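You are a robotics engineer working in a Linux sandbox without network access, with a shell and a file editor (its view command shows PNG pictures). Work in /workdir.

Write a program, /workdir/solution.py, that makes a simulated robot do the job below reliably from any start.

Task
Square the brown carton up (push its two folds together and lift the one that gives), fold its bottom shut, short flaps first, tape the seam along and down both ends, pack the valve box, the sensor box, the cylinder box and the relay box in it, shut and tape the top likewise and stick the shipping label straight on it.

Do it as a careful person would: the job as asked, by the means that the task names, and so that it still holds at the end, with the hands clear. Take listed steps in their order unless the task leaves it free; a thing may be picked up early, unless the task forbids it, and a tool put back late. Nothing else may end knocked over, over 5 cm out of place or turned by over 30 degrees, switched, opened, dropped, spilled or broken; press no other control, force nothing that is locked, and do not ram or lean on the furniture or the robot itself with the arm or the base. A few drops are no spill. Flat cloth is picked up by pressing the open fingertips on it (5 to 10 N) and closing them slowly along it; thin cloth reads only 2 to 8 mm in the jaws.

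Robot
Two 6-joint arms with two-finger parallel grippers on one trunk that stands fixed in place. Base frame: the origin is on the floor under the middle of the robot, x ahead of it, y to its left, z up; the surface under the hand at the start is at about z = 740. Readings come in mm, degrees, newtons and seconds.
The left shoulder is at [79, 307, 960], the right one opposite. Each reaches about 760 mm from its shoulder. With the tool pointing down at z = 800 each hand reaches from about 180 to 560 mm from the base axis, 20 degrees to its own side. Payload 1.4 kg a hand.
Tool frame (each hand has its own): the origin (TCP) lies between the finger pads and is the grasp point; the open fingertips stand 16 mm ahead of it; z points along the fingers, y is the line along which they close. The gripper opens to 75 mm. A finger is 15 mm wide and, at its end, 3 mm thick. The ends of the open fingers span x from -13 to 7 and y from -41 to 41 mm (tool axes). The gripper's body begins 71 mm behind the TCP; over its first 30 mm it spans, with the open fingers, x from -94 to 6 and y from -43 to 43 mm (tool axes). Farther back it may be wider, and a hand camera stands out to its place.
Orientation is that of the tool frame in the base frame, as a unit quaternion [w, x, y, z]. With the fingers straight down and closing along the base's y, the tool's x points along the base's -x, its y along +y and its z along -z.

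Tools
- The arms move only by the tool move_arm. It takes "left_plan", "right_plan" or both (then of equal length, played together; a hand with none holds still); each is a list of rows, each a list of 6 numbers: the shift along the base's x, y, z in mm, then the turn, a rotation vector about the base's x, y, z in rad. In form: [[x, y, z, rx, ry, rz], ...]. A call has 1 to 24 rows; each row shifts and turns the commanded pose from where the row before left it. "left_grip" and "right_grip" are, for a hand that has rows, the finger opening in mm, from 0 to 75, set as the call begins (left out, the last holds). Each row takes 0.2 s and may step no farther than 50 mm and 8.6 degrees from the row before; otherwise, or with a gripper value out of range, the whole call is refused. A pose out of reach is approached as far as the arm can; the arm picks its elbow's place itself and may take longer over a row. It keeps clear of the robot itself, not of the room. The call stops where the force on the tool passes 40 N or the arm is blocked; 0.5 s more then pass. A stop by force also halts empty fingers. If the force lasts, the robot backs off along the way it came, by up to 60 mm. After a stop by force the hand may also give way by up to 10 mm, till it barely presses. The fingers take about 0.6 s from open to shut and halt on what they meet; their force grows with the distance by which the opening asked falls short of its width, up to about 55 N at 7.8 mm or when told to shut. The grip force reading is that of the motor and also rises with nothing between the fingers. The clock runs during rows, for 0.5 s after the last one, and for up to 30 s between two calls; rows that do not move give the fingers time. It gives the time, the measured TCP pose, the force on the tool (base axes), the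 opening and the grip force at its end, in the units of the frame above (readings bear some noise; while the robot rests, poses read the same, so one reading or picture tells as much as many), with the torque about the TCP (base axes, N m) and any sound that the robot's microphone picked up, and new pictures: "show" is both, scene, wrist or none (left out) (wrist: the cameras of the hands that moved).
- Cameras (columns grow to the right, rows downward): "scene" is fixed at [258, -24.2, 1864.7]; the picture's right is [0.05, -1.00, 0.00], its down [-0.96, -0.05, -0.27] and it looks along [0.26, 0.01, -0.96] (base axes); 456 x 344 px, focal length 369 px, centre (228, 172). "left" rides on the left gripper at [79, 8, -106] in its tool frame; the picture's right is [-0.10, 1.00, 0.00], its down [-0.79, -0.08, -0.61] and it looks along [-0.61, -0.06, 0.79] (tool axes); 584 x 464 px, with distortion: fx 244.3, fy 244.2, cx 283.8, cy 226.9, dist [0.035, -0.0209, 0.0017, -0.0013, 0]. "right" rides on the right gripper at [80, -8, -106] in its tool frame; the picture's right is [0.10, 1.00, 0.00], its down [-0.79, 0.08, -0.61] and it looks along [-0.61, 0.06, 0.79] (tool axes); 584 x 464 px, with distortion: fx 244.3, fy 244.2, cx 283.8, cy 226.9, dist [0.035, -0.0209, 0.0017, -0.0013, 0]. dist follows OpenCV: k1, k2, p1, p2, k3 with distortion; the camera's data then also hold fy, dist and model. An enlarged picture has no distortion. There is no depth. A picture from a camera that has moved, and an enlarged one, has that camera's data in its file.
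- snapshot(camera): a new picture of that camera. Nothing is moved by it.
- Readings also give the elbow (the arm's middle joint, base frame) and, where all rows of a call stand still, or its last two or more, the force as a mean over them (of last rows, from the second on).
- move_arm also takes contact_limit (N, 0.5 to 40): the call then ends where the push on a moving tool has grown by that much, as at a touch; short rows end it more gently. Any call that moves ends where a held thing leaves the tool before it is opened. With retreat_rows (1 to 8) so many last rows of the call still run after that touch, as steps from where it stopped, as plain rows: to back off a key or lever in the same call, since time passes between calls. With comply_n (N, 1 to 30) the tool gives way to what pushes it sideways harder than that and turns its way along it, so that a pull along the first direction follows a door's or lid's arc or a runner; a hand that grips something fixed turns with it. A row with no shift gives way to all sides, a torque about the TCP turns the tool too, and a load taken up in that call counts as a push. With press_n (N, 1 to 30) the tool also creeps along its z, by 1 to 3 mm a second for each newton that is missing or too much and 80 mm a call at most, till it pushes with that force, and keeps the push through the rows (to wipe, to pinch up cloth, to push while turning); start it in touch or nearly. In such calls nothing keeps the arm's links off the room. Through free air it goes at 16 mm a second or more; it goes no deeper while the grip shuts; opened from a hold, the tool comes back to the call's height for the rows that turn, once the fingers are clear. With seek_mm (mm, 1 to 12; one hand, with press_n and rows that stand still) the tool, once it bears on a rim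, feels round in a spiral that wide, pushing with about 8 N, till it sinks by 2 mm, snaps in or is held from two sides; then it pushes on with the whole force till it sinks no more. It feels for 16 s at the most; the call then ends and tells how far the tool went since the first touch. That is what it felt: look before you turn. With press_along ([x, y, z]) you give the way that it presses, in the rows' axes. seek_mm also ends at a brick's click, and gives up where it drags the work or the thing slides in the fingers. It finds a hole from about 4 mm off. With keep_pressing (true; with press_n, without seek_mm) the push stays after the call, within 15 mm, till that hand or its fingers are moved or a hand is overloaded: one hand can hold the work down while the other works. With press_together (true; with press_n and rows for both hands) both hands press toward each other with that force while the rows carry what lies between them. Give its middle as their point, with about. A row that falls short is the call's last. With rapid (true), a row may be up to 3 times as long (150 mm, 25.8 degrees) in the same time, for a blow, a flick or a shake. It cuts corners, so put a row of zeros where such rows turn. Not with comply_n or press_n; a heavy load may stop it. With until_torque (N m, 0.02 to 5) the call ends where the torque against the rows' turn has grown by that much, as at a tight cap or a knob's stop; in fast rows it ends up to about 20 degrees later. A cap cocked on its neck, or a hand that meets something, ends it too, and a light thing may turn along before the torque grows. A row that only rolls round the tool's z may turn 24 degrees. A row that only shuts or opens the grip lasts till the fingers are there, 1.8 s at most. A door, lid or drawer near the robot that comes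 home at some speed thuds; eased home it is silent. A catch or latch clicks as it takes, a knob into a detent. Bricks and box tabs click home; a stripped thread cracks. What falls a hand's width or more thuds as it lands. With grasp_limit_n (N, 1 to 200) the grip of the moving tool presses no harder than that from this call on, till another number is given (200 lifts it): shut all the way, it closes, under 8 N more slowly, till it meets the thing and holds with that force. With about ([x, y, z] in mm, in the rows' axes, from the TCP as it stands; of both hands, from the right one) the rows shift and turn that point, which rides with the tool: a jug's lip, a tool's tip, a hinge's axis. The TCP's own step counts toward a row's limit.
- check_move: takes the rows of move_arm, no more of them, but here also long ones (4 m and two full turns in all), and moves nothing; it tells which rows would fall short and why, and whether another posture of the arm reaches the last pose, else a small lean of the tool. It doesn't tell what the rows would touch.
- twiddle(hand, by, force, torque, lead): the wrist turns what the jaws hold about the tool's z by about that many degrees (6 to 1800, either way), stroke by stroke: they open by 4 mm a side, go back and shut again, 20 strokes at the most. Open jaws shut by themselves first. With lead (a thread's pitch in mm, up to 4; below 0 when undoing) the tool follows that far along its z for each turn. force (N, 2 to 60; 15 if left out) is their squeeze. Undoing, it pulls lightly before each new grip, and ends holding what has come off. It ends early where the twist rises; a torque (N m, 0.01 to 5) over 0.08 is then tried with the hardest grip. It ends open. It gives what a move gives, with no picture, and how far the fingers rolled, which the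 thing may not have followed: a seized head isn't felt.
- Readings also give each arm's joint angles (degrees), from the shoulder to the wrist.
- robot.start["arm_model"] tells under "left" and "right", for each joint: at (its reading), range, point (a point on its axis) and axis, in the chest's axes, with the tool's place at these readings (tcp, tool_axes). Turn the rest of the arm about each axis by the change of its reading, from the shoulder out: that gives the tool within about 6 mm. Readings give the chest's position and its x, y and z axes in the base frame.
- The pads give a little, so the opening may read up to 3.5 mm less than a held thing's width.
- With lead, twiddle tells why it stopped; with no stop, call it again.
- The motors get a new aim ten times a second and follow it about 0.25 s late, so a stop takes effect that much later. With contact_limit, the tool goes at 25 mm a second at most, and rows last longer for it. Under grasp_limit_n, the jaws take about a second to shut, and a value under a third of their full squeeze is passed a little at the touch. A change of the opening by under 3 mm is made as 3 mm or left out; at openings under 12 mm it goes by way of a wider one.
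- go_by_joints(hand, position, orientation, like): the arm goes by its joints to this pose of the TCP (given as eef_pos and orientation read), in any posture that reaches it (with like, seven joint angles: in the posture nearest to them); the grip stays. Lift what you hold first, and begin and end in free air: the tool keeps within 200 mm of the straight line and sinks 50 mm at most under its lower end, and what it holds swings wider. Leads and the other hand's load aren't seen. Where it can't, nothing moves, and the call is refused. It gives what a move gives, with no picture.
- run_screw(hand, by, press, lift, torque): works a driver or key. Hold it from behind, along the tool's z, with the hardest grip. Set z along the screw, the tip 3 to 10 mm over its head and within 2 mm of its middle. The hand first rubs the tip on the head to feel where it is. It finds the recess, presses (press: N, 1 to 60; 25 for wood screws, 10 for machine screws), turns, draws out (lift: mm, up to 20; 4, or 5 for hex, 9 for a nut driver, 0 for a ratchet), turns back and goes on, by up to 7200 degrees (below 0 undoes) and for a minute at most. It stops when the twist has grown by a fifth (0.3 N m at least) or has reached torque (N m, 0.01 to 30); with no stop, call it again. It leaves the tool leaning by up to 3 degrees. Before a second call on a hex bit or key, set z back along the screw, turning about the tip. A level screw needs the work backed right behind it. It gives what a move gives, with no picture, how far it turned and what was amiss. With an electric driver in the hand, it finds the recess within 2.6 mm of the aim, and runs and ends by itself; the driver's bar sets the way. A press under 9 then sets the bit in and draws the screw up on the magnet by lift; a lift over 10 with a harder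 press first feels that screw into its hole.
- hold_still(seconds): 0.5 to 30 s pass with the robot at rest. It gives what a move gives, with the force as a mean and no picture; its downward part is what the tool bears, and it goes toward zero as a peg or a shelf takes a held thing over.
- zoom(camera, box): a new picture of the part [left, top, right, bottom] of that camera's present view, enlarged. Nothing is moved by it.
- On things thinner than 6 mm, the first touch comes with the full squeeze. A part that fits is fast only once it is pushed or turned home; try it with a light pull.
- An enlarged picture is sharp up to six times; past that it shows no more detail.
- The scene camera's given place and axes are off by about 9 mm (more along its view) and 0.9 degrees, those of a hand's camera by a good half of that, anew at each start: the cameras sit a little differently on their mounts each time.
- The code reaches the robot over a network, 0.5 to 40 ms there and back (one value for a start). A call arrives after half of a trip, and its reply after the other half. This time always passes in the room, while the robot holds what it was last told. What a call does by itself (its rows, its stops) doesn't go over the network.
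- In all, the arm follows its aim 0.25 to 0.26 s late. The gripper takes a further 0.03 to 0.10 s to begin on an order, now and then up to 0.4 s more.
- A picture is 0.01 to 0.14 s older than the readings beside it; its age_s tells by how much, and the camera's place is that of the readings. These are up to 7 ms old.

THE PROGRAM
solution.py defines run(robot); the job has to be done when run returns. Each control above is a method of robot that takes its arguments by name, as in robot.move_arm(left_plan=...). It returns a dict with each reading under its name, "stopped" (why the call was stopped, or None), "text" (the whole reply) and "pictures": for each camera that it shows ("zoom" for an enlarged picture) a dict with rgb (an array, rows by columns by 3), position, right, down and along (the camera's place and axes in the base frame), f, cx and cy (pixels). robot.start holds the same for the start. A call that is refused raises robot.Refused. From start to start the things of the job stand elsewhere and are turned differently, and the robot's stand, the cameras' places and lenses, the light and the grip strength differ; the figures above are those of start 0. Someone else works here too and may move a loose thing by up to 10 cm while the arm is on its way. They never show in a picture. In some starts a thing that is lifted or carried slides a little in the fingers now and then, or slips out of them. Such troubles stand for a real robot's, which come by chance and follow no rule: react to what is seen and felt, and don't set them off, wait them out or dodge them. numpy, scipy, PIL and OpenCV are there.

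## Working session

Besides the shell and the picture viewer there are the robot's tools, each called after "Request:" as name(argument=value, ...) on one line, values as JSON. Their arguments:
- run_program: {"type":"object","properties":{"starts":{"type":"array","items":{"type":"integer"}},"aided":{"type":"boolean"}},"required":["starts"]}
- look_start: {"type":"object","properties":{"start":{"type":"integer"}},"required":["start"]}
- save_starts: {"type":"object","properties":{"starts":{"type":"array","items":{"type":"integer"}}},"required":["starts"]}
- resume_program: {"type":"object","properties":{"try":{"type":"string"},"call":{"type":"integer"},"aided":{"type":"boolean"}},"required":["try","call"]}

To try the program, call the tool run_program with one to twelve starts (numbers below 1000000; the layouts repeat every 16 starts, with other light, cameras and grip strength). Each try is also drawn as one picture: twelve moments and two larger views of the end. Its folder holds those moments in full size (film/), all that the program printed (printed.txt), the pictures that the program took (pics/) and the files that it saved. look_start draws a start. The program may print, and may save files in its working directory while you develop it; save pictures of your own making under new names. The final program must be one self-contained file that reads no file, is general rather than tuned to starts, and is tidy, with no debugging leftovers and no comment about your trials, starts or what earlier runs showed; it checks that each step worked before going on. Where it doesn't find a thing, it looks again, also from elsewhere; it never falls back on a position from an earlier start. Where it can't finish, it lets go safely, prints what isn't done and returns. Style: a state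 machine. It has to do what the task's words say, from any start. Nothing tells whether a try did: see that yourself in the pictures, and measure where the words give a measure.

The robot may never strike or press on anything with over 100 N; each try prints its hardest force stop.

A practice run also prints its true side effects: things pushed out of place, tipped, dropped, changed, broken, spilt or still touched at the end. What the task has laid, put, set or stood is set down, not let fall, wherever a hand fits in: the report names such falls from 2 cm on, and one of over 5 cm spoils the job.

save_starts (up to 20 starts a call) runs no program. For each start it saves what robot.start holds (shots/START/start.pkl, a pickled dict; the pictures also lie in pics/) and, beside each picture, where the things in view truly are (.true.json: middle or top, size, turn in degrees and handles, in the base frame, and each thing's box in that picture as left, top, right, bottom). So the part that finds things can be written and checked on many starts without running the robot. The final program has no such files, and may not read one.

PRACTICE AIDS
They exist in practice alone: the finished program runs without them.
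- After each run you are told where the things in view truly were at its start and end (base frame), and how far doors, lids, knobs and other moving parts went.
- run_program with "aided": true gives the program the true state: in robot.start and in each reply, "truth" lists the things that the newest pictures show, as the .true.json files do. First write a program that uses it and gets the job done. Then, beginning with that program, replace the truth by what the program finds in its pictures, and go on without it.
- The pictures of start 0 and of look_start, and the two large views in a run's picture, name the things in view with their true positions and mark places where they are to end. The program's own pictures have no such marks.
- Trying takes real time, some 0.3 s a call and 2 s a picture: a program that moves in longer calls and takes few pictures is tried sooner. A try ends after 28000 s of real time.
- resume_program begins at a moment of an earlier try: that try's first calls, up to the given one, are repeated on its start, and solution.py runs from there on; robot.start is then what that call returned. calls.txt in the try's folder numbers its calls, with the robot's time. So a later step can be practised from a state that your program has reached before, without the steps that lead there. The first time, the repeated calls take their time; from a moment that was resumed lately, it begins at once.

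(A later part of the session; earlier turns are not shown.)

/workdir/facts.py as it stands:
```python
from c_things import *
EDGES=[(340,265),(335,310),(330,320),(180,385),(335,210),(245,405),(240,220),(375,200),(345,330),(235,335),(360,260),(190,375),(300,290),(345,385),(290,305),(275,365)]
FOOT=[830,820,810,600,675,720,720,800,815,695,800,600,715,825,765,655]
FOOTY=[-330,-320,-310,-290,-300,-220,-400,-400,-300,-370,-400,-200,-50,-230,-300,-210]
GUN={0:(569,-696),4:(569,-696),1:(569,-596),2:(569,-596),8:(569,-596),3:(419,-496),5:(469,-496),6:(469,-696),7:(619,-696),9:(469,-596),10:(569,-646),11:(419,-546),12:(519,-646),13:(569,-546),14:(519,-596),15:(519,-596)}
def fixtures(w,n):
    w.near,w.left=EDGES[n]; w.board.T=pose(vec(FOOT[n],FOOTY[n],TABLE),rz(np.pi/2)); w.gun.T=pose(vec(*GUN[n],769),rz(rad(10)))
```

```bash
cd /workdir && cat src/e_strokes.py
```

```text
from d_room import *
# ---------------------------------------------------------------- strokes
# Most are given in a work frame: x along the carton to its left end, y toward the robot, z up.

ALONG, NEAR = AHEAD, LEFTWARD
END = HALF_LENGTH + BOARD
FLOOR = 2.5 * BOARD - 2 * HALF_HEIGHT
SHUT = {"left": 0, "right": 0}


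def choices(*axes):
    """Every mix of the axes' values, led by a cost that grows with the place of each value in its axis."""
    return [(3.0 * sum(k for k, _ in mix), *(value for _, value in mix)) for mix in itertools.product(*map(enumerate, axes))]


def in_step(moments):
    return {hand: [moment[hand] for moment in moments] for hand in moments[0]}


def piece(ways, first, last=None):
    return {hand: way[first:last] for hand, way in ways.items()}


def pointing(lean, azimuth):
    """The direction that leans from straight down toward that azimuth."""
    return toward(-UP, toward(ALONG, NEAR, azimuth), lean)


def touching(p, into, z, x, newtons=0.0):
    """The shut fingertips pressing at p on a face."""
    R = frame(ZERO, z, x)[:3, :3]
    bulge = 8.5 * abs(R[:, 0] @ into) + 3 * abs(R[:, 1] @ into)
    return Push(pose(p - bulge * into, R) @ pose(vec(1.5, 0, 0) - TIP), newtons * into)


# ---- taking, setting down and dragging; a grip is the tool's pose in the thing's frame

def grips(thing):
    leans = choices(thing.holds(), (0, 15, -15, 28, -28, 40, -38, 48))
    return [(cost, frame(hold, toward(-UP, -x, lean), x=x)) for cost, hold, lean in leans for x in (AHEAD, -AHEAD)]


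def taking(thing, offers, spare=26.0):
    """Down on a thing with one of the (cost, hand, grip) offered; if the jaws come askew, they turn it as they shut."""
    def make(hand, grip, skew, cant):
        T = turned(grip, rad(vec(cant, 0, skew)), grip[:3, 3])
        return {hand: [shifted(T, 45 * UP - 20 * T[:3, 2]), shifted(T, 25 * UP), T, shifted(T, 45 * UP)]}
    options = [(cost + 0.5 * abs(skew) + 1.5 * abs(cant), hand, grip, skew, cant)
               for cost, hand, grip in offers for skew in (0, 8, -8, 16, -16, 24, -24) for cant in (0, 12, -12)]
    return Stroke(f"take the {thing.name}", thing.T, options, make, dict.fromkeys(SIDE, min(thing.width + spare, 75)), touch=(thing.name, "table"))


def setting_down(thing, hand, grip, spots):
    def make(spot):
        return {hand: [shifted(spot @ grip, 45 * UP), shifted(spot @ grip, -2 * UP), shifted(spot @ grip, 55 * UP)]}
    return Stroke(f"set the {thing.name} down", pose(), spots, make, {hand: thing.width + 18}, ("table",), (thing.name,))


def dragging(tool, moves, newtons, drag):
    """Fingers that come down, press, and take along through these moves what lies under them."""
    way = [move @ tool for move in moves]
    pulls = [drag * level(b[:3, 3] - a[:3, 3] + 1e-3) for a, b in zip([tool] + way, way)]
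    return ([shifted(tool, 35 * UP), tool, Push(tool, -newtons * UP)] + [Push(T, pull - newtons * UP) for T, pull in zip(way, pulls)]
            + [Push(way[-1], -newtons * UP), way[-1], shifted(way[-1], 45 * UP)])


def sliding(carton, goal):
    def make(hand, offset, lean, azimuth):
        x = toward(AHEAD, LEFTWARD, azimuth)
        tool = touching(apply(carton.T, vec(offset, 6, 0)), -UP, toward(-UP, -x, lean), x).pose
        return {hand: dragging(tool, [blend(carton.T, goal, t) @ inv(carton.T) for t in (0.1, 0.5, 1)], 8, 4)}
    options = [(*o, azimuth) for o in choices(("right", "left"), (0, 40), (0, 15, -15, 28)) for azimuth in range(0, 360, 30)]
    return Stroke("slide the flat carton", pose(), options, make, dict.fromkeys(SIDE, 75), touch=("carton", "table"))


# ---- squaring up, standing and turning the carton

BESIDE = 14.0


def on_fold(hand, p, lean, away, force=ZERO):
    """The foremost corner of the shut fingertips at p, facing the other hand."""
    inward = -SIDE[hand] * ALONG
    corner = vec(7, -3 * SIDE[hand], 16)
    T = frame(p, rx(-rad(away)) @ toward(-UP, inward, lean), x=rx(-rad(away)) @ (NEAR + 0.2 * inward))
    return Push(T @ pose(-corner), force, corner)


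def squaring(carton, goal):
    """Down beside the folds, against them and round to square; then along to the goal, on past square and back."""
    drift = inv(carton.fold()) @ goal

    def make(left_lean, left_away, right_lean, right_away):
        def moment(degrees, newtons, out=0.0, up=0.0):
            lifted = np.interp(degrees, (45, 70), (0, 1))
            radius, proud = np.interp(degrees, (25, 85), (150, 137)), np.interp(degrees, (25, 85), (4, BOARD))
            left = vec(15 * lifted * np.tan(rad(degrees - 90)), 0, BOARD + 15 * lifted)
            right = vec(-2 * HALF_LENGTH, 0, BOARD) + radius * toward(-ALONG, UP, degrees) + proud * toward(-UP, -ALONG, degrees)
            force = newtons * unit(left - right)
            down = 5 * (1 - lifted) if newtons else 0
            leans = np.interp(degrees, (95, 130), (left_lean, 62)), np.interp(degrees, (10, 80, 110), (0, right_lean, 45))
            return {"left": on_fold("left", left + vec(out, 0, up), leans[0], left_away, vec(-force[0], 0, -down)),
                    "right": on_fold("right", right + vec(-out, 0, up), leans[1], right_away, force)}
        first = max(carton.squareness, 2)
        arc = [m for m in ((3, 22), (6, 24), (10, 20), (16, 13), (25, 8), (40, 5), (58, 4), (70, 4)) if m[0] > first]
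        here = in_step([moment(*m) for m in ((first, 0, BESIDE, 30), (first, 0, BESIDE), (first, 4), *arc)])
        there = in_step([moment(*m) for m in ((88, 4), (112, 4), (136, 4), (108, 0), (80, 0), (66, 0, 8), (66, 0, 25, 30))])
        return {h: here[h] + placed(drift, there[h]) for h in SIDE}
    options = choices((38, 28), (12, 26, 38), (42, 28), (8, 22))
    return Stroke("square the carton", carton.fold(), options, make, SHUT, ("table",), ("carton",))


def standing(carton, spot):
    """The left hand pinches the uppermost bottom flap and stands the carton on its top flaps."""
    def make(dip, skew, along):
        a = carton.angles[0]
        edge = HALF_WIDTH * vec(-np.cos(a), np.sin(a), 0) + vec(along, BOARD + 1, 18 - HINGE["back"] - FLAP)
        pinch = frame(edge, toward(UP, -AHEAD, skew), x=AHEAD + UP)
        dipped = turned(pinch, rad(dip) * AHEAD, edge)
        flight = carton.flight(spot)[1:]
        return {"left": [carton.T @ shifted(dipped, -50 * rx(rad(dip)) @ UP), carton.T @ dipped,
                         *(T @ pinch for T in flight), flight[-1] @ shifted(pinch, -30 * UP - 35 * pinch[:3, 2])]}
    options = choices((5, 0, 10, 15), (45, 55, 35, 62), (15, 35))
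    return Stroke("stand the carton up", pose(), options, make, {"left": 44}, ignore=("carton",))


def turning(carton, spot):
    """Both hands press on the end walls and carry the carton to the spot, rolling it on by a quarter."""
    middle = pose(carton.p, rz(carton.yaw))
    moves = [T @ inv(carton.T) @ middle for T in carton.flight(spot)]

    def way(hand, lean, slope):
        inward = -SIDE[hand] * ALONG
        corner = vec(-11 if hand == "left" else 7, 0, 16)
        T = frame(-END * inward, toward(inward, toward(-NEAR, -UP, slope), lean), x=-SIDE[hand] * inward) @ pose(-corner)
        off, press = shifted(T, -24 * inward), Push(T, 7 * inward, corner)
        spin = np.linspace(0, rad(36) * (hand == "right"), len(moves))
        frames = [move @ pose(R=rx(-angle)) for move, angle in zip(moves, spin)]
        return placed(middle, [off, T, press]) + [placed(W, [press])[0] for W in frames] + placed(frames[-1], [T, off])

    def make(*aims):
        return {"left": way("left", *aims[:2]), "right": way("right", *aims[2:])}
    options = choices((28, 35, 39), (45, 60, 30), (52, 60), (30, 15, 45))
    return Stroke("turn the carton", pose(), options, make, {"left": 50, "right": 0}, ignore=("carton",))


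# ---- flaps

def on_flap(out, half, hinge, degrees, radius, newtons, z, x):
    """The shut fingertips on the outside of a flap that is folded in so far."""
    face = toward(out, UP, degrees)
    p = (half + BOARD / 2) * out + (hinge - HALF_HEIGHT) * UP + radius * toward(UP, -out, degrees) + BOARD / 2 * face
    return touching(p, -face, z, x, newtons)


def folding_short_flaps(carton):
    """A first push toward the carton's sharp corners squares it, so that the flaps pass between the long ones."""
    def make(left_lean, azimuth, right_lean, away):
        def moment(degrees, newtons, aside=0.0, skew=0.0):
            steeper = 0.14 * max(degrees, 0)
            aims = {"left": (pointing(left_lean - steeper, azimuth), -toward(ALONG, NEAR, azimuth)),
                    "right": (pointing(right_lean - steeper, 0) - away * NEAR, NEAR)}
            along_wall = aside * toward(NEAR, ALONG, skew)
            shifts = {"left": 46 * along_wall, "right": -28 * along_wall}
            return {h: placed(pose(shifts[h]), [on_flap(SIDE[h] * ALONG, HALF_LENGTH, HINGE[h], degrees, 50, newtons, *aims[h])])[0] for h in SIDE}
        skew = 90 - carton.squareness
        squaring_up = [(-32, 0, 1, skew), (0, 0, 1, skew), (12, 3, 1), (40, 5, 1), (5, 0, 1)] if skew > 12 else [(-32, 0)]
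        return in_step([moment(*m) for m in (*squaring_up, (0, 0), (20, 3), (45, 4), (70, 4), (90, 4), (115, 4.5), (90, 0), (55, 0), (20, 0))])
    options = choices((55, 62, 48), (180, 190, 170), (45, 37), (0.5, 0.35, 0.7))
    return Stroke("fold the short flaps", carton.lid(), options, make, SHUT, ("carton",), ("carton left", "carton right"))


def creasing(carton, wall):
    """Down over a folded short flap and its wall with open jaws, then out to the wall."""
    def make(lean, across):
        steps = ((100, 48), (100, 0), (103, -42), (109, -42))
        return {"right": [fingertips(vec(s * SIDE[wall], across, z), pointing(lean, -90), x=NEAR) for s, z in steps]}
    return Stroke("crease a short flap", carton.lid(), choices((0, 8, 16), (32, 24)), make, {"right": 66}, ignore=(f"carton {wall}",))


def folding_long_flaps(carton):
    def make(lean, azimuth, roll):
        def moment(degrees, newtons):
            aims = {"left": (pointing(52, azimuth), ALONG), "right": (pointing(lean, -70), toward(ALONG, NEAR, roll))}
            return {h: on_flap(-SIDE[h] * NEAR, HALF_WIDTH, HINGE["front"], degrees, 62, newtons, *aims[h]) for h in SIDE}
        return in_step([moment(*m) for m in ((-26, 0), (0, 0), (15, 7), (30, 8), (50, 8), (70, 8), (90, 8), (60, 0), (20, 0))])
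    options = choices((40, 48, 32), (171, 155, 178), (110, 130, 90))
    return Stroke("fold the long flaps", carton.lid(), options, make, SHUT, ignore=("carton",))


def holding_shut(carton):
    """The left hand's open fingers shut both long flaps and hold them."""
    def make(lean):
        return {"left": [touching(vec(62, 0, z), -UP, pointing(lean, 180), ALONG, newtons) for z, newtons in ((72, 0), (32, 6), (0, 16))]}
    return Stroke("hold the flaps shut", carton.lid(), choices((45, 53, 37)), make, {"left": 60}, ignore=("carton",))


def steadying(carton):
    """The left hand bears on the far flap, beside the gun."""
    def make(along, lean, azimuth):
        steps = ((30, 0), (0, 0), (0, 18))
        return {"left": [touching(vec(along, -56, z), -UP, pointing(lean, azimuth), UP, newtons) for z, newtons in steps]}
    options = choices((70, 45), (55, 62), (130, 145))
    return Stroke("steady the carton", carton.lid(), options, make, {"left": 30}, ignore=("carton",))


# ---- tape: moments are (along, height, the handle's slope, push along, push up) of the roller's axis

BY_WALL = END + ROLLER_RADIUS
UP_AND_OVER = [(-BY_WALL - 25, -58, 95), (-BY_WALL, -58, 95, 5, 0), (-BY_WALL, -14, 95, 5, 0), (-BY_WALL, 0, 93, 2.5, 1),
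               (-END - 6, 16, 90), (-END + 6, ROLLER_RADIUS + 2, 90), (-END + 8, ROLLER_RADIUS, 90, 0, -7), (-14, ROLLER_RADIUS, 85, 0, -7)]
LEAN_FORWARD = [(0, ROLLER_RADIUS, 36, 0, -7)]
ON_TO_THE_END = [(92, ROLLER_RADIUS, 36, 0, -7)]
DOWN_THE_END = [(END, 11, 36, 0, -5), (BY_WALL - 1, 2, 36, 0, -2), (BY_WALL, -12, 36, -3, -1), (BY_WALL, -30, 36, -4.5, -1), (BY_WALL, -66, 36, -4.5, 0)]
CUT = [(BY_WALL + 4, -64, 36), (BY_WALL + 4, -82, 48), (BY_WALL + 3, -82, 60, -3, 0)]
AWAY = [(BY_WALL + 10, -80, 60), (BY_WALL + 50, -55, 55)]


def taping_grips(gun):
    return [(cost, "right", frame(gun.holds()[0], toward(-UP, AHEAD, lean), x=AHEAD)) for cost, lean in choices((15, 25))]


def taping(carton, grasp, moments):
    """The roller along the seam; grasp is the gun in the tool frame."""
    def gun_at(s, z, slope, along=0.0, up=0.0):
        gun = frame(vec(s, 0, z), NEAR, x=-toward(ALONG, UP, slope)) @ pose(-ROLLER)
        return Push(gun @ inv(grasp), vec(along, 0, up), apply(grasp, ROLLER))

    def make(_):
        return {"right": [gun_at(*moment) for moment in moments]}
    return Stroke("tape the seam", carton.lid(), choices((0,)), make, {}, ignore=("carton", "tape gun"))


# ---- packing

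class Berth(NamedTuple):
    """Where a box goes in the lid's frame: it comes down at one place across and is slid to another, canted to clear a wall."""
    along: float
    down_at: float
    slid_to: float
    cant: float = 0.0
    floor: float = FLOOR


BERTHS = {"valve box": Berth(0, -12, -22), "cylinder box": Berth(-15, 26, -6),
          "sensor box": Berth(0, 42, 42, 15), "relay box": Berth(0, -44, -46, -16, FLOOR + BOXES["valve box"][3])}
HAND_FITS = -6.0  # where the TCP lies along the carton when the hand and its camera are midway between the short flaps


def packing_grips(box):
    grip = frame(box.hold(HAND_FITS - BERTHS[box.name].along), -UP, x=AHEAD)
    return [(0, "right", pose(R=rz(turn)) @ grip) for turn in (0, np.pi)]


def packing(carton, box):
    berth = BERTHS[box.name]
    R = rx(rad(berth.cant))
    low = berth.floor + box.half[2] + box.half[1] * abs(R[2, 1]) + 1
    middle = box.grasp[:3, 3]
    along = np.clip(berth.along - middle[0], HAND_FITS - 4, HAND_FITS + 4)

    def make(lean):
        down, slid = (frame(vec(along, across, low), -R[:, 2], x=ALONG) @ pose(-middle[2] * UP) for across in (berth.down_at, berth.slid_to))
        palm = apply(down, -85 * UP)[1]
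        over, inside = (frame(vec(along, palm / k, z), pointing(lean / 3 * k, -90), x=ALONG) for k, z in ((3, FLAP + 45), (1, 10)))
        return {"right": [over, inside, shifted(down, 22 * UP), shifted(down, 7 * UP), shifted(slid, 5 * UP), slid, slid @ pose(-35 * UP), over]}
    return Stroke(f"pack the {box.name}", carton.lid(), choices((0, 8, 16)), make, {}, ignore=("carton", "table", *BOXES))


def in_the_sweep(box, wall):
    """How far a packed box reaches into the way that this wall's short flap takes when it is creased."""
    T = box.stowed
    depth = HINGE[wall] - HALF_HEIGHT - T[2, 3] - box.half[2]
    free = HALF_LENGTH - np.sqrt(max(FLAP ** 2 - depth ** 2, 0))
    return SIDE[wall] * T[0, 3] + np.abs(T[0, :3]) @ box.half - free


def nudging(carton, box, distance):
    """Shut fingers reach in between the short flaps and drag a packed box along."""
    T = box.stowed

    def make(_):
        cant = np.clip(T[1, 3] / 2.5, -20, 20)
        tool = fingertips(vec(4 - distance / 2, T[1, 3], T[2, 3] + box.half[2]), -rx(rad(cant)) @ UP, x=ALONG)
        way = dragging(tool, [pose(t * distance * ALONG) for t in (0.2, 1)], 6, 2)
        clear = pose((tool[2, 3] - FLAP) * UP)
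        return {"right": [way[0] @ clear, *way, way[-1] @ clear]}
    return Stroke(f"shift the {box.name}", carton.lid(), choices((0,)), make, {"right": 0}, ignore=("carton",))


# ---- label

LABEL_PLACE = pose(vec(0, 41, 0), rz(np.pi))
LABEL_PINCH = vec(15 - LABEL[0], 0, 0)


def label_grip(dip, skew, roll):
    return frame(LABEL_PINCH, toward(toward(AHEAD, LEFTWARD, skew), -UP, dip), y=roll * UP) @ pose(vec(3, 0, 0) - TIP)


def peeling(feeder, carton):
    """Jaws over and under the label's free end, then up and away; the last pose only shows that it can be laid."""
    label = feeder.T @ feeder.offered()

    def make(dip, skew, roll):
        T = label_grip(dip, skew, roll)
        back = -level(T[:3, 2])
        laid = inv(label) @ carton.lid() @ LABEL_PLACE @ shifted(T, 30 * UP)
        return {"left": [shifted(T, 42 * back), T, shifted(T, 5 * back + 15 * UP), shifted(T, 25 * back + 70 * UP), laid]}
    options = choices((15, 20, 10, 25), (0, -15, -30, 15, -45, 30, -55), (1, -1))
    return Stroke("peel the label", label, options, make, {"left": 30}, touch=("feeder",))


def labelling(carton, label):
    """The left hand lays the label, the right one presses its far end, the left slides out and the right dabs the rest down."""
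    lid, tool = carton.lid(), label.T @ inv(label.grasp)
    flat = pose(apply(label.T, LABEL_PINCH), rz(label.yaw)) @ pose(-LABEL_PINCH)
    laid = LABEL_PLACE @ inv(flat) @ tool

    def make(lean, azimuth, roll):
        def dab(s, z, newtons=0):
            return touching(vec(s, LABEL_PLACE[1, 3], z), -UP, pointing(lean, azimuth), toward(ALONG, NEAR, roll), newtons)
        left = [shifted(laid, vec(s, 0, z)) for s, z in ((-3, 55), (-3, 30), (0, 7), (0, 7), (0, 7), (30, 9), (110, 50))]
        right = [dab(-115, 45), dab(-100, 40), dab(-32, 25), dab(-32, 0), dab(-32, 0, 7), dab(-32, 0, 7), dab(-32, 0, 7), dab(-32, 15)]
        right += [goal for s in (-5, 20, 42) for goal in (dab(s, 15), dab(s, 0), dab(s, 0, 7), dab(s, 15))]
        return {"left": left, "right": right + [dab(30, 50)]}
    options = choices((25, 35, 15), (-60, -30, -90), (135, 90, 180))
    return Stroke("lay the label", lid, options, make, {"right": 0}, ignore=("carton",))
```

```bash
cd /workdir && sed -n 1,270p src/g_job.py
```

```text
from f_eyes import *
# ---------------------------------------------------------------- the job

PARKED = {"left": frame(vec(270, 400, 975), -UP, x=vec(-0.6, 0.8, 0)), "right": frame(vec(130, -600, 975), -UP, x=-AHEAD)}
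LOOKOUTS = [(hand, frame(vec(400, y, 1000), toward(-UP, AHEAD, 25), x=-AHEAD)) for hand, y in (("right", -620), ("left", 200), ("right", -220))]
LOOSE = ("carton", *BOXES)
STEPS = ["carton squared", "bottom shut", "bottom taped", "boxes packed", "top shut", "top taped", "tape gun put back", "label stuck on"]


def spots_around(x, y, yaw, xs, ys, yaws, height=0.0, per_degree=2.0):
    """Poses on a grid over the table, each led by its cost, the nearest to the one wished for first."""
    grid = sorted((np.hypot(a - x, b - y) + per_degree * abs(wrap(c - yaw, 360)), a, b, c) for a in xs for b in ys for c in yaws)
    return ((cost / 10, pose(vec(a, b, TABLE + height), rz(rad(c)))) for cost, a, b, c in grid)


def spots_near(T):
    """Poses that still count as that place, each led by its cost."""
    return [(abs(turn) / 2 + norm(shift) / 3, shifted(turned(T, rad(turn) * UP, T[:3, 3]), shift))
            for turn in (0, 7, -7, 14, -14, 19) for shift in (ZERO, vec(-14, 10, 0), vec(-24, 16, 0))]


def first_spot(spots, good, purpose):
    spot = next((T for _, T in spots if good(T)), None)
    require(spot is not None, f"no room to {purpose}")
    return spot


class Skills:
    """What the states of the job share: getting to things, looking at them, taking them and setting them down."""

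    def __init__(self, arms, world, eyes):
        self.arms, self.world, self.eyes = arms, world, eyes
        self.mover = Mover(arms, world)
        self.carton, self.gun, self.label = world.carton, world.gun, world.label
        self.taken_from, self.chosen = {}, None

    def go(self, goals, grip=None):
        """Takes these hands to their goals, and an idle one out of the way."""
        idle = {h: T for h, T in PARKED.items() if not self.world.held(h) and not self.arms.goal[h].force.any()}
        self.mover.travel({**idle, **goals}, grip)

    def park(self):
        self.go({})

    def find(self, *things):
        """Looks for the things with the hands out of the way, then with the hands' cameras from elsewhere."""
        self.park()
        missing = self.eyes.look(things, everywhere=True)
        for hand, T in LOOKOUTS:
            if missing and self.mover.slack({hand: [Push(T)]}, Room(self.world.blocks()), {hand: 75}) > 10:
                self.go({hand: T}, {hand: 75})
                missing = self.eyes.look(missing, [hand], everywhere=True)
        require(not missing, "cannot find the " + " and the ".join(thing.name for thing in missing))

    def approach(self, build, thing, *more, also=(), rest=()):
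        """Brings the hands to the start of a stroke on a thing, looks at it from there and gives the stroke's ways."""
        for _ in range(3):
            stroke = build(thing, *more)
            option = self.mover.choose(stroke, rest)
            starts = {h: way[0].pose for h, way in stroke.ways(option).items()}
            self.go(starts, {h: stroke.grip[h] for h in starts if h in stroke.grip})
            require(not self.eyes.look([thing, *also], starts), f"the {thing.name} is not where it was")
            stroke = build(thing, *more)
            ways = stroke.ways(option)
            room = Room(self.world.blocks(), stroke.touch, stroke.ignore)
            if all(span(starts[h], ways[h][0].pose, 25, 12) < 1 for h in ways) and self.mover.slack(ways, room, stroke.grip, rest) > -6:
                self.arms.settle(piece(ways, 0, 1))
                self.chosen = option
                return ways
        raise Trouble(f"cannot get ready to {stroke.what}")

    def best_taking(self, thing, offers, need=5.0):
        """The widest spare opening with which the thing can be taken; None if it cannot."""
        return next((spare for spare in (32, 22, 14) if self.mover.can(taking(thing, offers, spare), need)), None)

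    def handy(self, thing, offers):
        """Whether the thing can be taken there easily, with the jaws square to it."""
        return self.mover.can(taking(thing, offers)._replace(options=[(*offer, 0, 0) for offer in offers]), 16)

    def take(self, thing, offers):
        ways = self.approach(taking, thing, offers, self.best_taking(thing, offers) or 14)
        hand, grip = self.chosen[:2]
        self.arms.move(piece(ways, 1, 3), mm=18)
        width = self.arms.grip(hand, 0, thing.squeeze)
        require(abs(width + 1.5 - thing.width) < 6, f"the grip missed the {thing.name}")
        self.hold(hand, thing, inv(grip))
        self.taken_from[hand] = self.arms.aim(hand)
        self.arms.move(piece(ways, 3), mm=18)

    def hold(self, hand, thing, grasp):
        thing.hand, thing.grasp = hand, grasp
        self.arms.weight[hand] = (thing.weight, apply(grasp, thing.balance))

    def let_go(self, thing, spare):
        hand, thing.hand = thing.hand, None
        thing.T = self.arms.now(hand) @ thing.grasp
        self.arms.weight[hand] = (0.0, ZERO)
        self.arms.play({hand: [self.arms.aim(hand)] * 2}, {hand: min(self.arms.opening(hand) + spare, 75)})

    def set_down(self, thing, spots):
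        hand = thing.hand
        stroke = setting_down(thing, hand, inv(thing.grasp), spots)
        spot, = self.mover.choose(stroke)
        above, down, off = stroke.ways([spot])[hand]
        self.go({hand: above.pose})
        self.arms.move({hand: [down, Push(down.pose, -(thing.weight + 1) * UP, self.arms.weight[hand][1])]}, mm=14)
        self.let_go(thing, 20)
        thing.T = spot
        self.arms.move({hand: off}, mm=22)

    def free_spots(self, thing, spots, zone=(), margin=18.0):
        """Those of the spots that lie on the table, clear of the other things and of the zone."""
        room, shape = Room(self.world.blocks() + list(zone), ignore=(thing.name, "table")), thing.balls()
        for cost, T in spots:
            balls = moved_balls(T, shape)
            if T[0, 3] > self.world.near + 45 and T[1, 3] < self.world.left - 45 and room.gap(balls) > margin:
                yield cost, T

    def round_trips(self, thing, offers, spots):
        """Those of the (cost, hand, grip) that can both take the thing and set it down at one of the spots."""
        return [(cost, hand, grip) for cost, hand, grip in offers if self.mover.can(taking(thing, [(0, hand, grip)], 14), -4)
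                and self.mover.can(setting_down(thing, hand, grip, spots), 8)]

    def relocate(self, thing, spots, hands=tuple(SIDE)):
        spots = list(itertools.islice(spots, 70))
        self.take(thing, self.round_trips(thing, [(cost, hand, grip) for hand in hands for cost, grip in grips(thing)], spots))
        self.set_down(thing, spots)

    def back_off(self):
        """After a mishap: frees the hands, setting down what they hold where it came from."""
        for hand in SIDE:
            thing = self.world.held(hand)
            if thing and self.arms.opening(hand) < thing.width / 2:
                self.let_go(thing, 30)
                thing = None
            self.arms.ease(hand)
            here = self.arms.aim(hand)
            if not thing and 1 < self.arms.opening(hand) < 30:
                self.arms.grip(hand, 45)
            for rise, back in ((60, 30), (30, 30), (30, 0), (0, 30)):
                T = shifted(here, rise * UP - back * here[:3, 2])
                if ik(hand, T)[1] > 0 and span(here, PARKED[hand], 60, 30) > 1:
                    self.arms.move({hand: T}, mm=20)
                    break
        for hand in SIDE:
            thing = self.world.held(hand)
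            if thing and thing is not self.label:
                self.set_down(thing, [(0, self.taken_from[hand] @ thing.grasp)])


class Job(Skills):
    """The state machine: each state is a method that does one step, checks it and returns the next state."""

    def __init__(self, arms, world, eyes):
        super().__init__(arms, world, eyes)
        self.state, self.end = self.survey, BOTTOM
        self.visits, self.mishaps = Counter(), Counter()
        self.done, self.packed, self.creased = set(), [], set()
        self.gun_home = self.gun_spots = self.spot = self.packing_spot = self.open_spot = self.flat_spot = None

    def run(self):
        shaken = False
        while self.state:
            step = (self.state.__name__, self.end, len(self.packed))
            self.visits[step] += 1
            try:
                if shaken:
                    self.recover()
                    shaken = False
                if self.visits[step] > 10 or self.mishaps[step] > 4:
                    break
                self.state = self.state()
            except (Trouble, self.arms.robot.Refused) as trouble:
                print(f"{step[0]}: {trouble}")
                self.mishaps[step] += 1
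                shaken = True
                if self.mishaps[step] > 6:
                    break
        missing = [step for step in STEPS if step not in self.done]
        print("not done: " + ", ".join(missing) if missing else "all done")

    def recover(self):
        self.back_off()
        self.park()
        for hand in SIDE:
            self.arms.start_afresh(hand)
        self.eyes.look([t for t in (self.carton, self.gun, *self.world.boxes) if t not in self.packed], everywhere=True)

    # ---- getting ready

    def survey(self):
        self.find(self.carton, self.world.feeder, *self.world.boxes)
        require(self.eyes.find_table(), "cannot find the back of the table")
        self.find(self.gun)
        self.gun_home = self.gun.T
        spots = spots_around(435, -130, 120, range(400, 500, 15), range(-250, -60, 20), (110, 115, 120, 125))
        self.spot = first_spot(spots, self.good_for_work, "work on the carton")
        spots = spots_around(440, -240, 112, range(400, 500, 15), range(-270, -100, 20), (96, 104, 112, 120))
        self.packing_spot = first_spot(spots, self.good_for_packing, "pack the carton")
        folds = range(330, 540, 15), range(-270, 40, 20), range(76, 125, 8)
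        self.open_spot = first_spot(spots_around(450, -70, 92, *folds), self.good_for_standing, "stand the carton up")
        self.flat_spot = first_spot(spots_around(*self.open_spot[:2, 3], 92, *folds), self.good_for_squaring, "square the carton")
        return self.make_room

    def on_spot(self, spot, quarters):
        carton = self.carton.opened(90)
        return carton.at(carton.resting(spot[:3, 3], heading(spot[:3, 0]), quarters))

    def clear_of_fixtures(self, carton, margin):
        return Room(self.world.blocks(), ignore=("table", *LOOSE)).gap(moved_balls(carton.T, carton.balls())) > margin

    def good_for_work(self, spot):
        if spot[0, 3] < self.world.near + 80 or not self.clear_of_fixtures(self.on_spot(spot, 2), 18):
            return False
        grasp = inv(taping_grips(self.gun)[0][2])
        cartons = [self.on_spot(spot, quarters) for quarters in (0, 2)]
        strokes = [stroke for c in cartons for stroke in (taping(c, grasp, UP_AND_OVER + DOWN_THE_END + CUT), folding_long_flaps(c))]
        return all(self.mover.can(stroke, 8, LOOSE) for stroke in strokes)

    def good_for_packing(self, spot):
        carton = self.on_spot(spot, 0)
        strokes = [turning(self.on_spot(self.spot, 3), spot), folding_short_flaps(carton), *(creasing(carton, wall) for wall in SIDE)]
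        return spot[0, 3] > self.world.near + 80 and self.clear_of_fixtures(carton, 18) and all(self.mover.can(s, 10, LOOSE) for s in strokes)

    def flat_at(self, fold):
        return self.carton.at(fold @ inv(self.carton.fold()) @ self.carton.T)

    def lies_on_table(self, carton):
        return min(apply(carton.T, vec(s, 0, 0))[0] for s in (-200, 200)) > self.world.near + 25

    def good_for_standing(self, fold):
        flat = self.flat_at(fold)
        stroke = squaring(flat, fold)
        return (self.lies_on_table(flat) and self.clear_of_fixtures(flat.opened(130), 6)
                and self.mover.can(stroke._replace(make=lambda *option: piece(stroke.make(*option), -7)), 10, LOOSE)
                and self.mover.can(standing(flat.opened(70), self.spot), 2, LOOSE))

    def good_for_squaring(self, fold):
        flat = self.flat_at(fold)
        on_the_way = [self.carton.at(blend(self.carton.T, flat.T, t)) for t in (0.35, 0.7, 1)]
        return (self.lies_on_table(flat) and all(self.clear_of_fixtures(c, -4) for c in on_the_way)
                and self.mover.can(squaring(flat, self.open_spot), 10, LOOSE))

    def zone(self):
        """The blocks over the table that the carton and the hands beside it still need."""
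        blocks = [("work", self.spot @ pose(vec(30, 15, 0)), vec(170, 110, 100))]
        if "carton squared" not in self.done:
            blocks += [("hand", fold @ pose(vec(45, -25, 0)), vec(55, 70, 100)) for fold in (self.flat_spot, self.open_spot)]
            folds = [blend(self.carton.fold(), self.flat_spot, t) for t in (0.3, 0.65, 1)] + [self.open_spot]
            blocks += [block for fold in folds for block in self.flat_at(fold).blocks()]
        return blocks

    def box_spots(self, box, zone=()):
        spots = spots_around(370, 20, 0, range(250, 640, 30), range(-100, 340, 30), range(0, 360, 30), box.half[2], 0)
        return self.free_spots(box, spots, zone)

    def make_room(self):
        zone = Room(self.zone())
        in_the_way = [box for box in self.world.boxes if zone.gap(moved_balls(box.T, box.balls())) < 3]
        if not in_the_way:
            return self.slide
        box = in_the_way[sum(self.mishaps.values()) % len(in_the_way)]
        self.relocate(box, self.box_spots(box, self.zone()))
        return self.make_room

    def slide(self):
        if span(self.carton.fold(), self.flat_spot, 25, 8) < 1 and self.mover.can(squaring(self.carton, self.open_spot)):
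            return self.square
        goal = self.flat_at(self.flat_spot).T
        ways = self.approach(sliding, self.carton, goal)
```

```bash
cd /workdir && sed -n 271,520p src/g_job.py; cat harness.py; cat solution.py; cat lg ed.py
```

```text
        self.arms.move(piece(ways, 1), mm=14, degrees=3)
        self.carton.T = goal
        self.find(self.carton)
        return self.slide

    # ---- squaring up

    def square(self):
        arms, carton = self.arms, self.carton
        if carton.squareness > 55:
            self.done.add("carton squared")
            return self.stand
        ways = self.feel_for_folds(self.approach(squaring, carton, self.open_spot))
        arms.move(piece(ways, 2, -7), mm=10, degrees=4)
        apart = norm(arms.tip("left") - arms.tip("right"))
        if apart > 355:
            arms.move({h: [way[2], way[1], way[0]] for h, way in ways.items()}, mm=15)
            raise Trouble("the carton did not give")
        arms.move(piece(ways, -7), mm=14, degrees=5)
        opened = self.flat_at(self.open_spot).opened(70)
        carton.T, carton.angles = opened.T, opened.angles
        self.find(carton)
        return self.square

    def feel_for_folds(self, ways):
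        """Sets both hands on the table and pushes the carton against the left one; gives the ways, set right by what was felt."""
        arms, along = self.arms, self.carton.T[:3, 0]
        flat = self.carton.squareness < 4
        down = {"left": ways["left"][1], "right": placed(pose(-4 * flat * UP), ways["right"])[1]}
        arms.move({h: [goal, goal._replace(force=-4 * UP * (flat or h == "left"))] for h, goal in down.items()}, mm=10)
        shift = {"left": BESIDE * along - arms.lag("left")}
        shift["right"] = (shift["left"] @ along) * along + flat * (2 - arms.lag("right")[2]) * UP
        ways = {h: placed(pose(shift[h]), way[:-7]) + placed(pose(shift[h] * UP), way[-7:]) for h, way in ways.items()}
        arms.move({"right": placed(pose(-BESIDE * along), ways["right"])[1]})
        arms.move(piece(ways, 2, 3), mm=7)
        require(not flat or 360 < (arms.tip("left") - arms.tip("right")) @ along < 398, "the fingers missed the folds")
        return ways

    def stand(self):
        carton = self.carton
        if carton.quarters == 2:
            return self.fold_short_flaps
        require(carton.quarters == 1, "the carton has fallen over")
        ways = self.approach(standing, carton, self.spot)
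        self.arms.move(piece(ways, 1, 2), mm=16)
        require(1.5 < self.arms.grip("left", 0) < 6, "the pinch missed the flap")
        self.arms.move(piece(ways, 2, -1), mm=20, degrees=5)
        self.arms.grip("left", 34)
        self.arms.move(piece(ways, -1), mm=18)
        carton.T = carton.resting(self.spot[:3, 3], heading(self.spot[:3, 0]), 2)
        self.find(carton)
        return self.stand

    # ---- shutting an end

    def fold_short_flaps(self):
        ways = self.approach(folding_short_flaps, self.carton)
        self.arms.move(piece(ways, 1, -3), mm=9)
        short = max(abs(self.arms.lag(h)[2]) for h in SIDE)
        self.arms.move(piece(ways, -3), mm=16)
        require(short < 25, "the short flaps did not fold")
        self.carton.angles[0] = rad(88)
        self.carton.set_flaps(SIDE, self.end, 68)
        self.creased = set()
        return self.crease

    def crease(self):
        """A short flap springs back too far for the long ones to pass, unless it is once pinched flat against its wall."""
        arms, carton = self.arms, self.carton
        walls = [wall for wall in SIDE if wall not in self.creased]
        if not walls:
            return self.fold_long_flaps
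        wall = walls[0]
        for box in self.packed:
            if in_the_sweep(box, wall) > -3:
                self.nudge(box, -SIDE[wall] * min(in_the_sweep(box, wall) + 10, 32))
                return self.crease
        ways = self.approach(creasing, carton, wall)
        arms.move(piece(ways, 1), mm=12)
        pinched = arms.grip("right", 0)
        if pinched < 12 and len(walls) == 1:
            goal = self.on_spot(self.spot, carton.quarters).T
            ways = {"right": placed(goal @ inv(carton.T), ways["right"])}
            arms.move(piece(ways, -1), mm=10, degrees=3)
            carton.T = goal
        arms.grip("right", 60)
        arms.move({"right": ways["right"][2::-1]}, mm=22)
        require(4.5 < pinched < 12, f"the {wall} flap was not pinched flat")
        carton.set_flaps([wall], self.end, 92)
        self.creased.add(wall)
        return self.crease

    def nudge(self, box, distance):
        ways = self.approach(nudging, self.carton, box, distance)
        self.arms.move(piece(ways, 1, 4), mm=20)
        before = self.arms.tip("right")
        self.arms.move(piece(ways, 4, 7), mm=8)
        box.stowed = shifted(box.stowed, ((self.arms.tip("right") - before) @ self.carton.T[:3, 0]) * ALONG)
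        self.arms.move(piece(ways, 7), mm=25)

    def fold_long_flaps(self):
        ways = self.approach(folding_long_flaps, self.carton)
        self.arms.move(piece(ways, 1, -2), mm=8)
        short = max(abs(self.arms.lag(h)[2]) for h in SIDE)
        self.arms.move(piece(ways, -2), mm=14)
        if short > 18:
            self.creased, self.state = set(), self.crease
            raise Trouble("the long flaps did not fold")
        self.carton.set_flaps(("front", "back"), self.end, 50)
        self.done.add("top shut" if self.end == TOP else "bottom shut")
        return self.fetch_gun

    # ---- taping

    def fetch_gun(self):
        gun = self.gun
        self.gun_spots = spots_near(self.gun_home if self.gun_is_home() else gun.T)
        offers = self.round_trips(gun, taping_grips(gun), self.gun_spots)
        if self.best_taking(gun, offers):
            self.take(gun, offers)
            return self.tape
        spots = spots_around(450, -560, 30, range(390, 570, 20), range(int(self.gun_home[1, 3]), -440, 20), (10, 20, 30, 40), gun.p[2] - TABLE)
        free = self.free_spots(gun, spots, self.zone(), 45)
        self.relocate(gun, (spot for spot in free if self.handy(gun.at(spot[1]), taping_grips(gun))), ["right"])
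        return self.fetch_gun

    def gun_is_home(self):
        return span(self.gun.T, self.gun_home, 40, 25) < 1

    def roll(self, moments, mm=12):
        self.arms.move(taping(self.carton, self.gun.grasp, moments).ways([0]), mm=mm, degrees=4)
        return self.arms.heard

    def tape(self):
        arms, carton, gun = self.arms, self.carton, self.gun
        if not gun.hand:
            return self.fetch_gun
        hold = self.approach(holding_shut, carton)["left"]
        arms.move({"left": hold[1]}, mm=12)
        arms.move({"left": hold[2]}, mm=10, grip={"left": 30})
        require(abs(arms.lag("left")[2]) < 14, "the flaps do not shut")
        carton.set_flaps(("front", "back"), self.end, 90)
        self.mover.travel({"right": taping(carton, gun.grasp, UP_AND_OVER).ways([0])["right"][0].pose})
        require(not self.eyes.look([carton, gun], SIDE), "lost sight of the tape gun or the carton")
        arms.settle(taping(carton, gun.grasp, UP_AND_OVER[:1]).ways([0]))
        require("rip" in self.roll(UP_AND_OVER[1:], 9), "no tape came off the roll")
        arms.move({"left": [hold[2].pose, shifted(hold[0].pose, 60 * carton.T[:3, 0])]}, mm=25)
        self.mover.travel({"left": PARKED["left"]})
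        self.roll(LEAN_FORWARD)
        self.eyes.look([carton, gun], ["right"])
        self.roll(LEAN_FORWARD + ON_TO_THE_END)
        ahead = taping(carton, gun.grasp, ON_TO_THE_END + DOWN_THE_END[-1:] + CUT[-1:]).ways([0])["right"]
        steady = self.approach(steadying, carton, also=[gun], rest=[np.vstack([self.mover.balls("right", ik("right", g.pose)[0]) for g in ahead])])
        arms.move(piece(steady, 1), mm=15)
        self.roll(DOWN_THE_END, 7)
        self.roll(CUT, 8)
        self.roll(AWAY, 20)
        arms.move({"left": steady["left"][1::-1]}, mm=20)
        return self.put_gun_down

    def put_gun_down(self):
        if self.gun.hand:
            self.set_down(self.gun, self.gun_spots)
        return self.check_tape

    def check_tape(self):
        self.find(self.carton)
        if not self.eyes.taped():
            self.state = self.fetch_gun
            raise Trouble("the seam is not taped")
        self.done.add("top taped" if self.end == TOP else "bottom taped")
        return self.return_gun if self.end == TOP else self.turn_over

    def return_gun(self):
        self.find(self.gun)
        if not self.gun_is_home():
            self.relocate(self.gun, spots_near(self.gun_home), ["right"])
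            return self.return_gun
        self.done.add("tape gun put back")
        return self.peel_label

    # ---- packing

    def turn_over(self):
        carton = self.carton
        if carton.quarters == 0:
            self.end = TOP
            return self.pack
        spot = self.packing_spot if carton.quarters == 3 else self.spot
        ways = self.approach(turning, carton, spot)
        self.arms.move(piece(ways, 1, 3), mm=12)
        apart = (self.arms.tip("left") - self.arms.tip("right")) @ carton.T[:3, 0]
        require(abs(apart - 2 * END) < 22, "the hands missed the carton's ends")
        self.arms.move(piece(ways, 3), mm=16, degrees=7.6)
        carton.T = self.on_spot(spot, carton.quarters + 1).T
        require(not self.eyes.look([carton], SIDE), "the carton did not turn")
        return self.turn_over

    def pack(self):
        box = next((box for box in self.world.boxes if box not in self.packed), None)
        if not box:
            self.done.add("boxes packed")
            return self.fold_short_flaps
        offers = packing_grips(box)
        if not self.best_taking(box, offers):
            self.relocate(box, (spot for spot in self.box_spots(box) if self.handy(box.at(spot[1]), offers)))
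            return self.pack
        self.take(box, offers)
        ways = self.approach(packing, self.carton, box, also=[box])
        self.arms.move(piece(ways, 1, 3), mm=22)
        self.arms.move(piece(ways, 3, -2), mm=10)
        require(abs(self.arms.lag("right")[2]) < 14, f"the {box.name} does not go down")
        self.let_go(box, 11)
        box.T, box.stowed = None, inv(self.carton.lid()) @ box.T
        self.packed.append(box)
        self.arms.move(piece(ways, -2), mm=22)
        return self.pack

    # ---- labelling

    def peel_label(self):
        label, feeder = self.label, self.world.feeder
        if label.hand:
            return self.stick_label
        ways = self.approach(peeling, feeder, self.carton)
        self.arms.move(piece(ways, 1, 2), mm=10)
        self.arms.grip("left", 0)
        label.T, feeder.loaded = feeder.T @ feeder.offered(), False
        self.hold("left", label, inv(self.arms.now("left")) @ label.T @ turned(pose(), rad(self.chosen[0] + 10) * LEFTWARD, LABEL_PINCH))
        self.arms.move(piece(ways, 2, 4), mm=8)
        return self.stick_label

    def stick_label(self):
        label, arms = self.label, self.arms
        label.T = arms.now("left") @ label.grasp
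        ways = self.approach(labelling, self.carton, label, also=[label])
        arms.move(piece(ways, 1, 5), mm=10)
        self.let_go(label, 12)
        arms.move(piece(ways, 5, 7), mm=10)
        arms.move({"right": ways["right"][7:]}, mm=16)
        label.T = self.carton.lid() @ LABEL_PLACE
        self.find(self.carton, label)
        self.done.add("label stuck on")
        return None


def run(robot):
    arms, world = Arms(robot), World()
    Job(arms, world, Eyes(robot, arms, world)).run()
"""dev harness: logging, recording, resuming"""
import sys,os,pickle,time,glob,traceback,io; sys.path[:0]=['/workdir/src','/workdir']
import g_job as J
from g_job import *
from truth import *
import facts
_log=None
def log(*a,**k):
    global _log
    _log=_log or open('log.txt','a',buffering=1); print(*a,file=_log)
STD=('taken','time','left_','right_','chest','left joints allow','right joints allow','stops so far')
class Spy:
    def __init__(s,robot):
        s.r=robot; s.start=robot.start; s.Refused=robot.Refused; s.n=0; s.truth={}; s.ever={}; s.job=None; s.npic=0; s.rec=open('rec.pkl','wb'); s.take(robot.start)
    def take(s,r):
        if r.get('truth'): s.truth={t['name']:t for t in r['truth']}; s.ever.update(s.truth); s.since={**getattr(s,'since',{}),**s.truth}
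    def __getattr__(s,name):
        if name.startswith('__') or name=='since': raise AttributeError(name)
        f=getattr(s.r,name)
        def g(**k):
            r=f(**k); s.n+=1
            if name not in ('zoom','snapshot'): s.since={}
            s.take(r)
            ex=[l for l in r['text'].split('\n') if not l.startswith(STD) and 'times; it has' not in l and l.strip()]
            if ex: log(f'   [{s.n}] !{name}:',' | '.join(ex))
            for c,p in (r.get('pictures') or {}).items():
                s.npic+=1; s.dump('pic',dict(call=name,args=k,key=c,pic={**p,'rgb':cv2.imencode('.png',p['rgb'])[1].tobytes()}))
            return r
        return g
    def dump(s,kind,d): pickle.dump((kind,s.n,d),s.rec); s.rec.flush()
class LogArms(Arms):
    def play(s,paths,*a,**k):
        try: Arms.play(s,paths,*a,**k)
        finally:
            f=sys._getframe(1)
            while f.f_code.co_name in('move','drive','travel','go','roll'): f=f.f_back
            w=s.robot.job.world; c=true_carton(s.robot.truth,w.carton) if s.robot.truth else None; t=say(c); same=t==getattr(s,'_t','?'); s._t=t
            x=''
            if w.gun.hand and c and 'red tape gun' in s.robot.truth and 'right' in paths:
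                g=w.gun.at(s.now('right')@w.gun.grasp); L=inv(c.lid()); x=f' roller goal{apply(inv(w.carton.lid())@s.aim("right")@w.gun.grasp,ROLLER).round()} true{apply(L@true_thing(s.robot.truth,g).T,ROLLER).round()}'
            log(f'   [{s.robot.n}] {f.f_code.co_name} t{s.reply["time"]:.0f}',*[f"{h[0].upper()} lag{s.lag(h).round()} F{s.exerted(h,s.goal[h].at).round()} g{s.opening(h)}" for h in paths],x,'' if same else '| '+t)
class P(pickle.Pickler):
    def persistent_id(s,o): return 'robot' if isinstance(o,Spy) else None
    def reducer_override(s,o):
        if isinstance(o,View): return (object.__new__,(View,),{**{k:v for k,v in vars(o).items() if k not in('rgb','maps','light','blank')},'light':Shape(o.light.shape)})
        return NotImplemented
class Shape:
    def __init__(s,shape): s.shape=shape
def freeze(o): b=io.BytesIO(); P(b).dump((o,dict(BASE))); return b.getvalue()
def thaw(b,robot):
    u=pickle.Unpickler(io.BytesIO(b)); u.persistent_load=lambda i:robot; o,base=u.load(); BASE.update(base); return o
def records(f):
    with open(f,'rb') as h:
        while True:
            try: yield pickle.load(h)
            except Exception: return
def watch(E):
    look=E.look
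    def logged(s,things,hands=(),*a,**k):
        R=s.robot; things=list(things); t0=time.process_time(); R.dump('look',dict(job=freeze(R.job),things=[t.name for t in things],hands=list(hands),a=a,k=k,state=R.job.state.__name__))
        out=look(s,things,hands,*a,**k); R.dump('seen',dict(truth=R.since))
        log(f'   [{R.n}] look',''.join(h[0] for h in hands),f'cpu{time.process_time()-t0:.1f}',*[f'{t.name} {say(t)}'+(' MISSING' if t in out else '')+(f' err {wrong(t,true_thing(R.since,t))}' if R.since and t.T is not None else '')+' %d/%d;'%s.tally.get(t.name,(0,0)) for t in things])
        return out
    E.look=logged
    fit,search=E.fit,E.search
    def fit2(s,*a):
        out=fit(s,*a)
        if out: log('      refuted',*[t.name+' %d/%d'%s.tally[t.name] for t in out])
        return out
    def search2(s,t,*a):
        out=search(s,t,*a); log(f'      search {t.name} {s.score:.2f} {say(t) if out else None}'); return out
    E.fit,E.search=fit2,search2
class Stop(Exception): pass
def frozen(run,call,kind='state',robot=None):
    d=[d for k,n,d in records(glob.glob(f'/workdir/runs/{run}/rec.pkl')[0]) if k==kind and n<=call][-1]; return thaw(d['job'],robot)
def stepwise(job,say,rows=2):
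    """from now on plays a few rows at a time and logs say()"""
    A=job.arms
    def play(s,paths,*a,**k):
        n=max(map(len,paths.values()))
        if k.get('rapid'): return Arms.play(s,paths,*a,**k)
        for i in range(0,n,rows): Arms.play(s,{h:p[i:i+rows] or p[-1:] for h,p in paths.items()},*a,**k); log(f'   [{s.robot.n}]',say())
    LogArms.play=play
def play(robot,resume=None,until=None,mishaps=99,then=None,first=None):
    """resume=(try, call); until=(state name, end)"""
    R=Spy(robot); E=J.Eyes; watch(E); t0=time.time()
    def said(*a): log('!!',*a); print(*a)
    J.print=said
    def wrap_state(name,f):
        def g(s):
            R.dump('state',dict(job=freeze(s),state=name)); log(f'== [{R.n}] {name} t{s.arms.reply["time"]:.0f} wall{time.time()-t0:.0f} pics{R.npic}')
            if until in((name,s.end),name) or sum(s.mishaps.values())-m0>=mishaps: raise Stop
            return f(s)
        g.__name__=name; return g
    import inspect,re
    for name in set(re.findall(r'self\.(\w+)(?: if .* else self\.\w+)?$',''.join(l for l in inspect.getsourcelines(Job)[0] if ' return ' in l),re.M))|{'survey','turn_over'}:
        if callable(getattr(Job,name,None)): setattr(Job,name,wrap_state(name,getattr(Job,name)))
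    if resume:
        d=[d for kind,n,d in records(glob.glob(f'/workdir/runs/{resume[0]}*/rec.pkl')[0]) if kind=='state' and n==resume[1]][0]
        job=thaw(d['job'],R); R.n=resume[1]
    else:
        arms,world=LogArms(R),World(); job=Job(arms,world,E(R,arms,world))
    R.job=job; m0=sum(job.mishaps.values())
    try:
        if first: first(job)
        job.run()
    except Stop:
        if then: then(job)
    except Exception: log(traceback.format_exc()); print('CRASH')
    log(f'== [{R.n}] end t{job.arms.reply["time"]:.0f} wall{time.time()-t0:.0f} pics{R.npic}')
import sys; sys.path.insert(0,'/workdir')
from harness import *
def first(job):
    A=job.arms; F=inv(job.carton.fold())
    def say():
        c=true_carton(A.robot.truth,job.carton)
        if not c: return '?'
        a=c.angles[0]; d=vec(HALF_LENGTH+HALF_WIDTH*np.cos(a),-HALF_WIDTH*np.sin(a),0); W=F@c.T
        return f"sq{c.squareness:.0f} roll{deg(np.arctan2(c.T[2,1],c.T[2,2])):.0f} L{apply(W,d).round()} tip{apply(F@A.now('left'),vec(7,-3,16)).round()} F{(F[:3,:3]@A.exerted('left')).round()}  R0{apply(W,d-220*AHEAD).round()} R1{apply(W,-d).round()} tip{apply(F@A.now('right'),vec(7,3,16)).round()} F{(F[:3,:3]@A.exerted('right')).round()} {job.chosen}"
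    stepwise(job,say); job.square(); raise Stop
def run(robot): play(robot,resume=('054_start1',32),first=first)
#!/bin/bash
# lg run [from-call to-call]: compact log
awk -v a=${2:-0} -v b=${3:-99999} '{ if (match($0,/\[[0-9]+\] /)) n=substr($0,RSTART+1,RLENGTH-3)+0; if (n>=a && n<=b) print }' /workdir/runs/$1/log.txt | sed 's/  */ /g; s/\[ /[/g; s/\. / /g; s/\.\]/]/g; s/ \]/]/g; s/-0\([] ]\)/0\1/g'
"""helpers for editing the sources"""
import re,glob
def _f(n): return glob.glob(f'/workdir/src/{n}_*.py')[0] if len(n)==1 else n
def rep(n,a,b):
    f=_f(n); s=open(f).read(); assert s.count(a)==1,(s.count(a),a); open(f,'w').write(s.replace(a,b))
def fun(n,new,name=None,after=None):
    """replace (or add after another) a function / method / class"""
    f=_f(n); s=open(f).read(); new=new.strip('\n')
    name=name or re.search(r'(?:def|class) (\w+)',new).group(1); key=after or name
    ind=re.match(' *',new).group(0) if new else ' *'
    ms=list(re.finditer(rf'^({ind})(?:def|class) {key}\b.*\n',s,re.M)); assert len(ms)==1,(key,len(ms)); m=ms[0]; ind=m.group(1)
    e=m.end()+re.match(rf'(?:\n*{ind} +\S.*\n)*',s[m.end():]).end(); gap='\n' if ind else '\n\n'
    s=s[:e]+gap+new+'\n'+s[e:] if after else (s[:m.start()]+new+'\n'+s[e:] if new else s[:m.start()-len(gap)]+s[e:])
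    open(f,'w').write(s)
```

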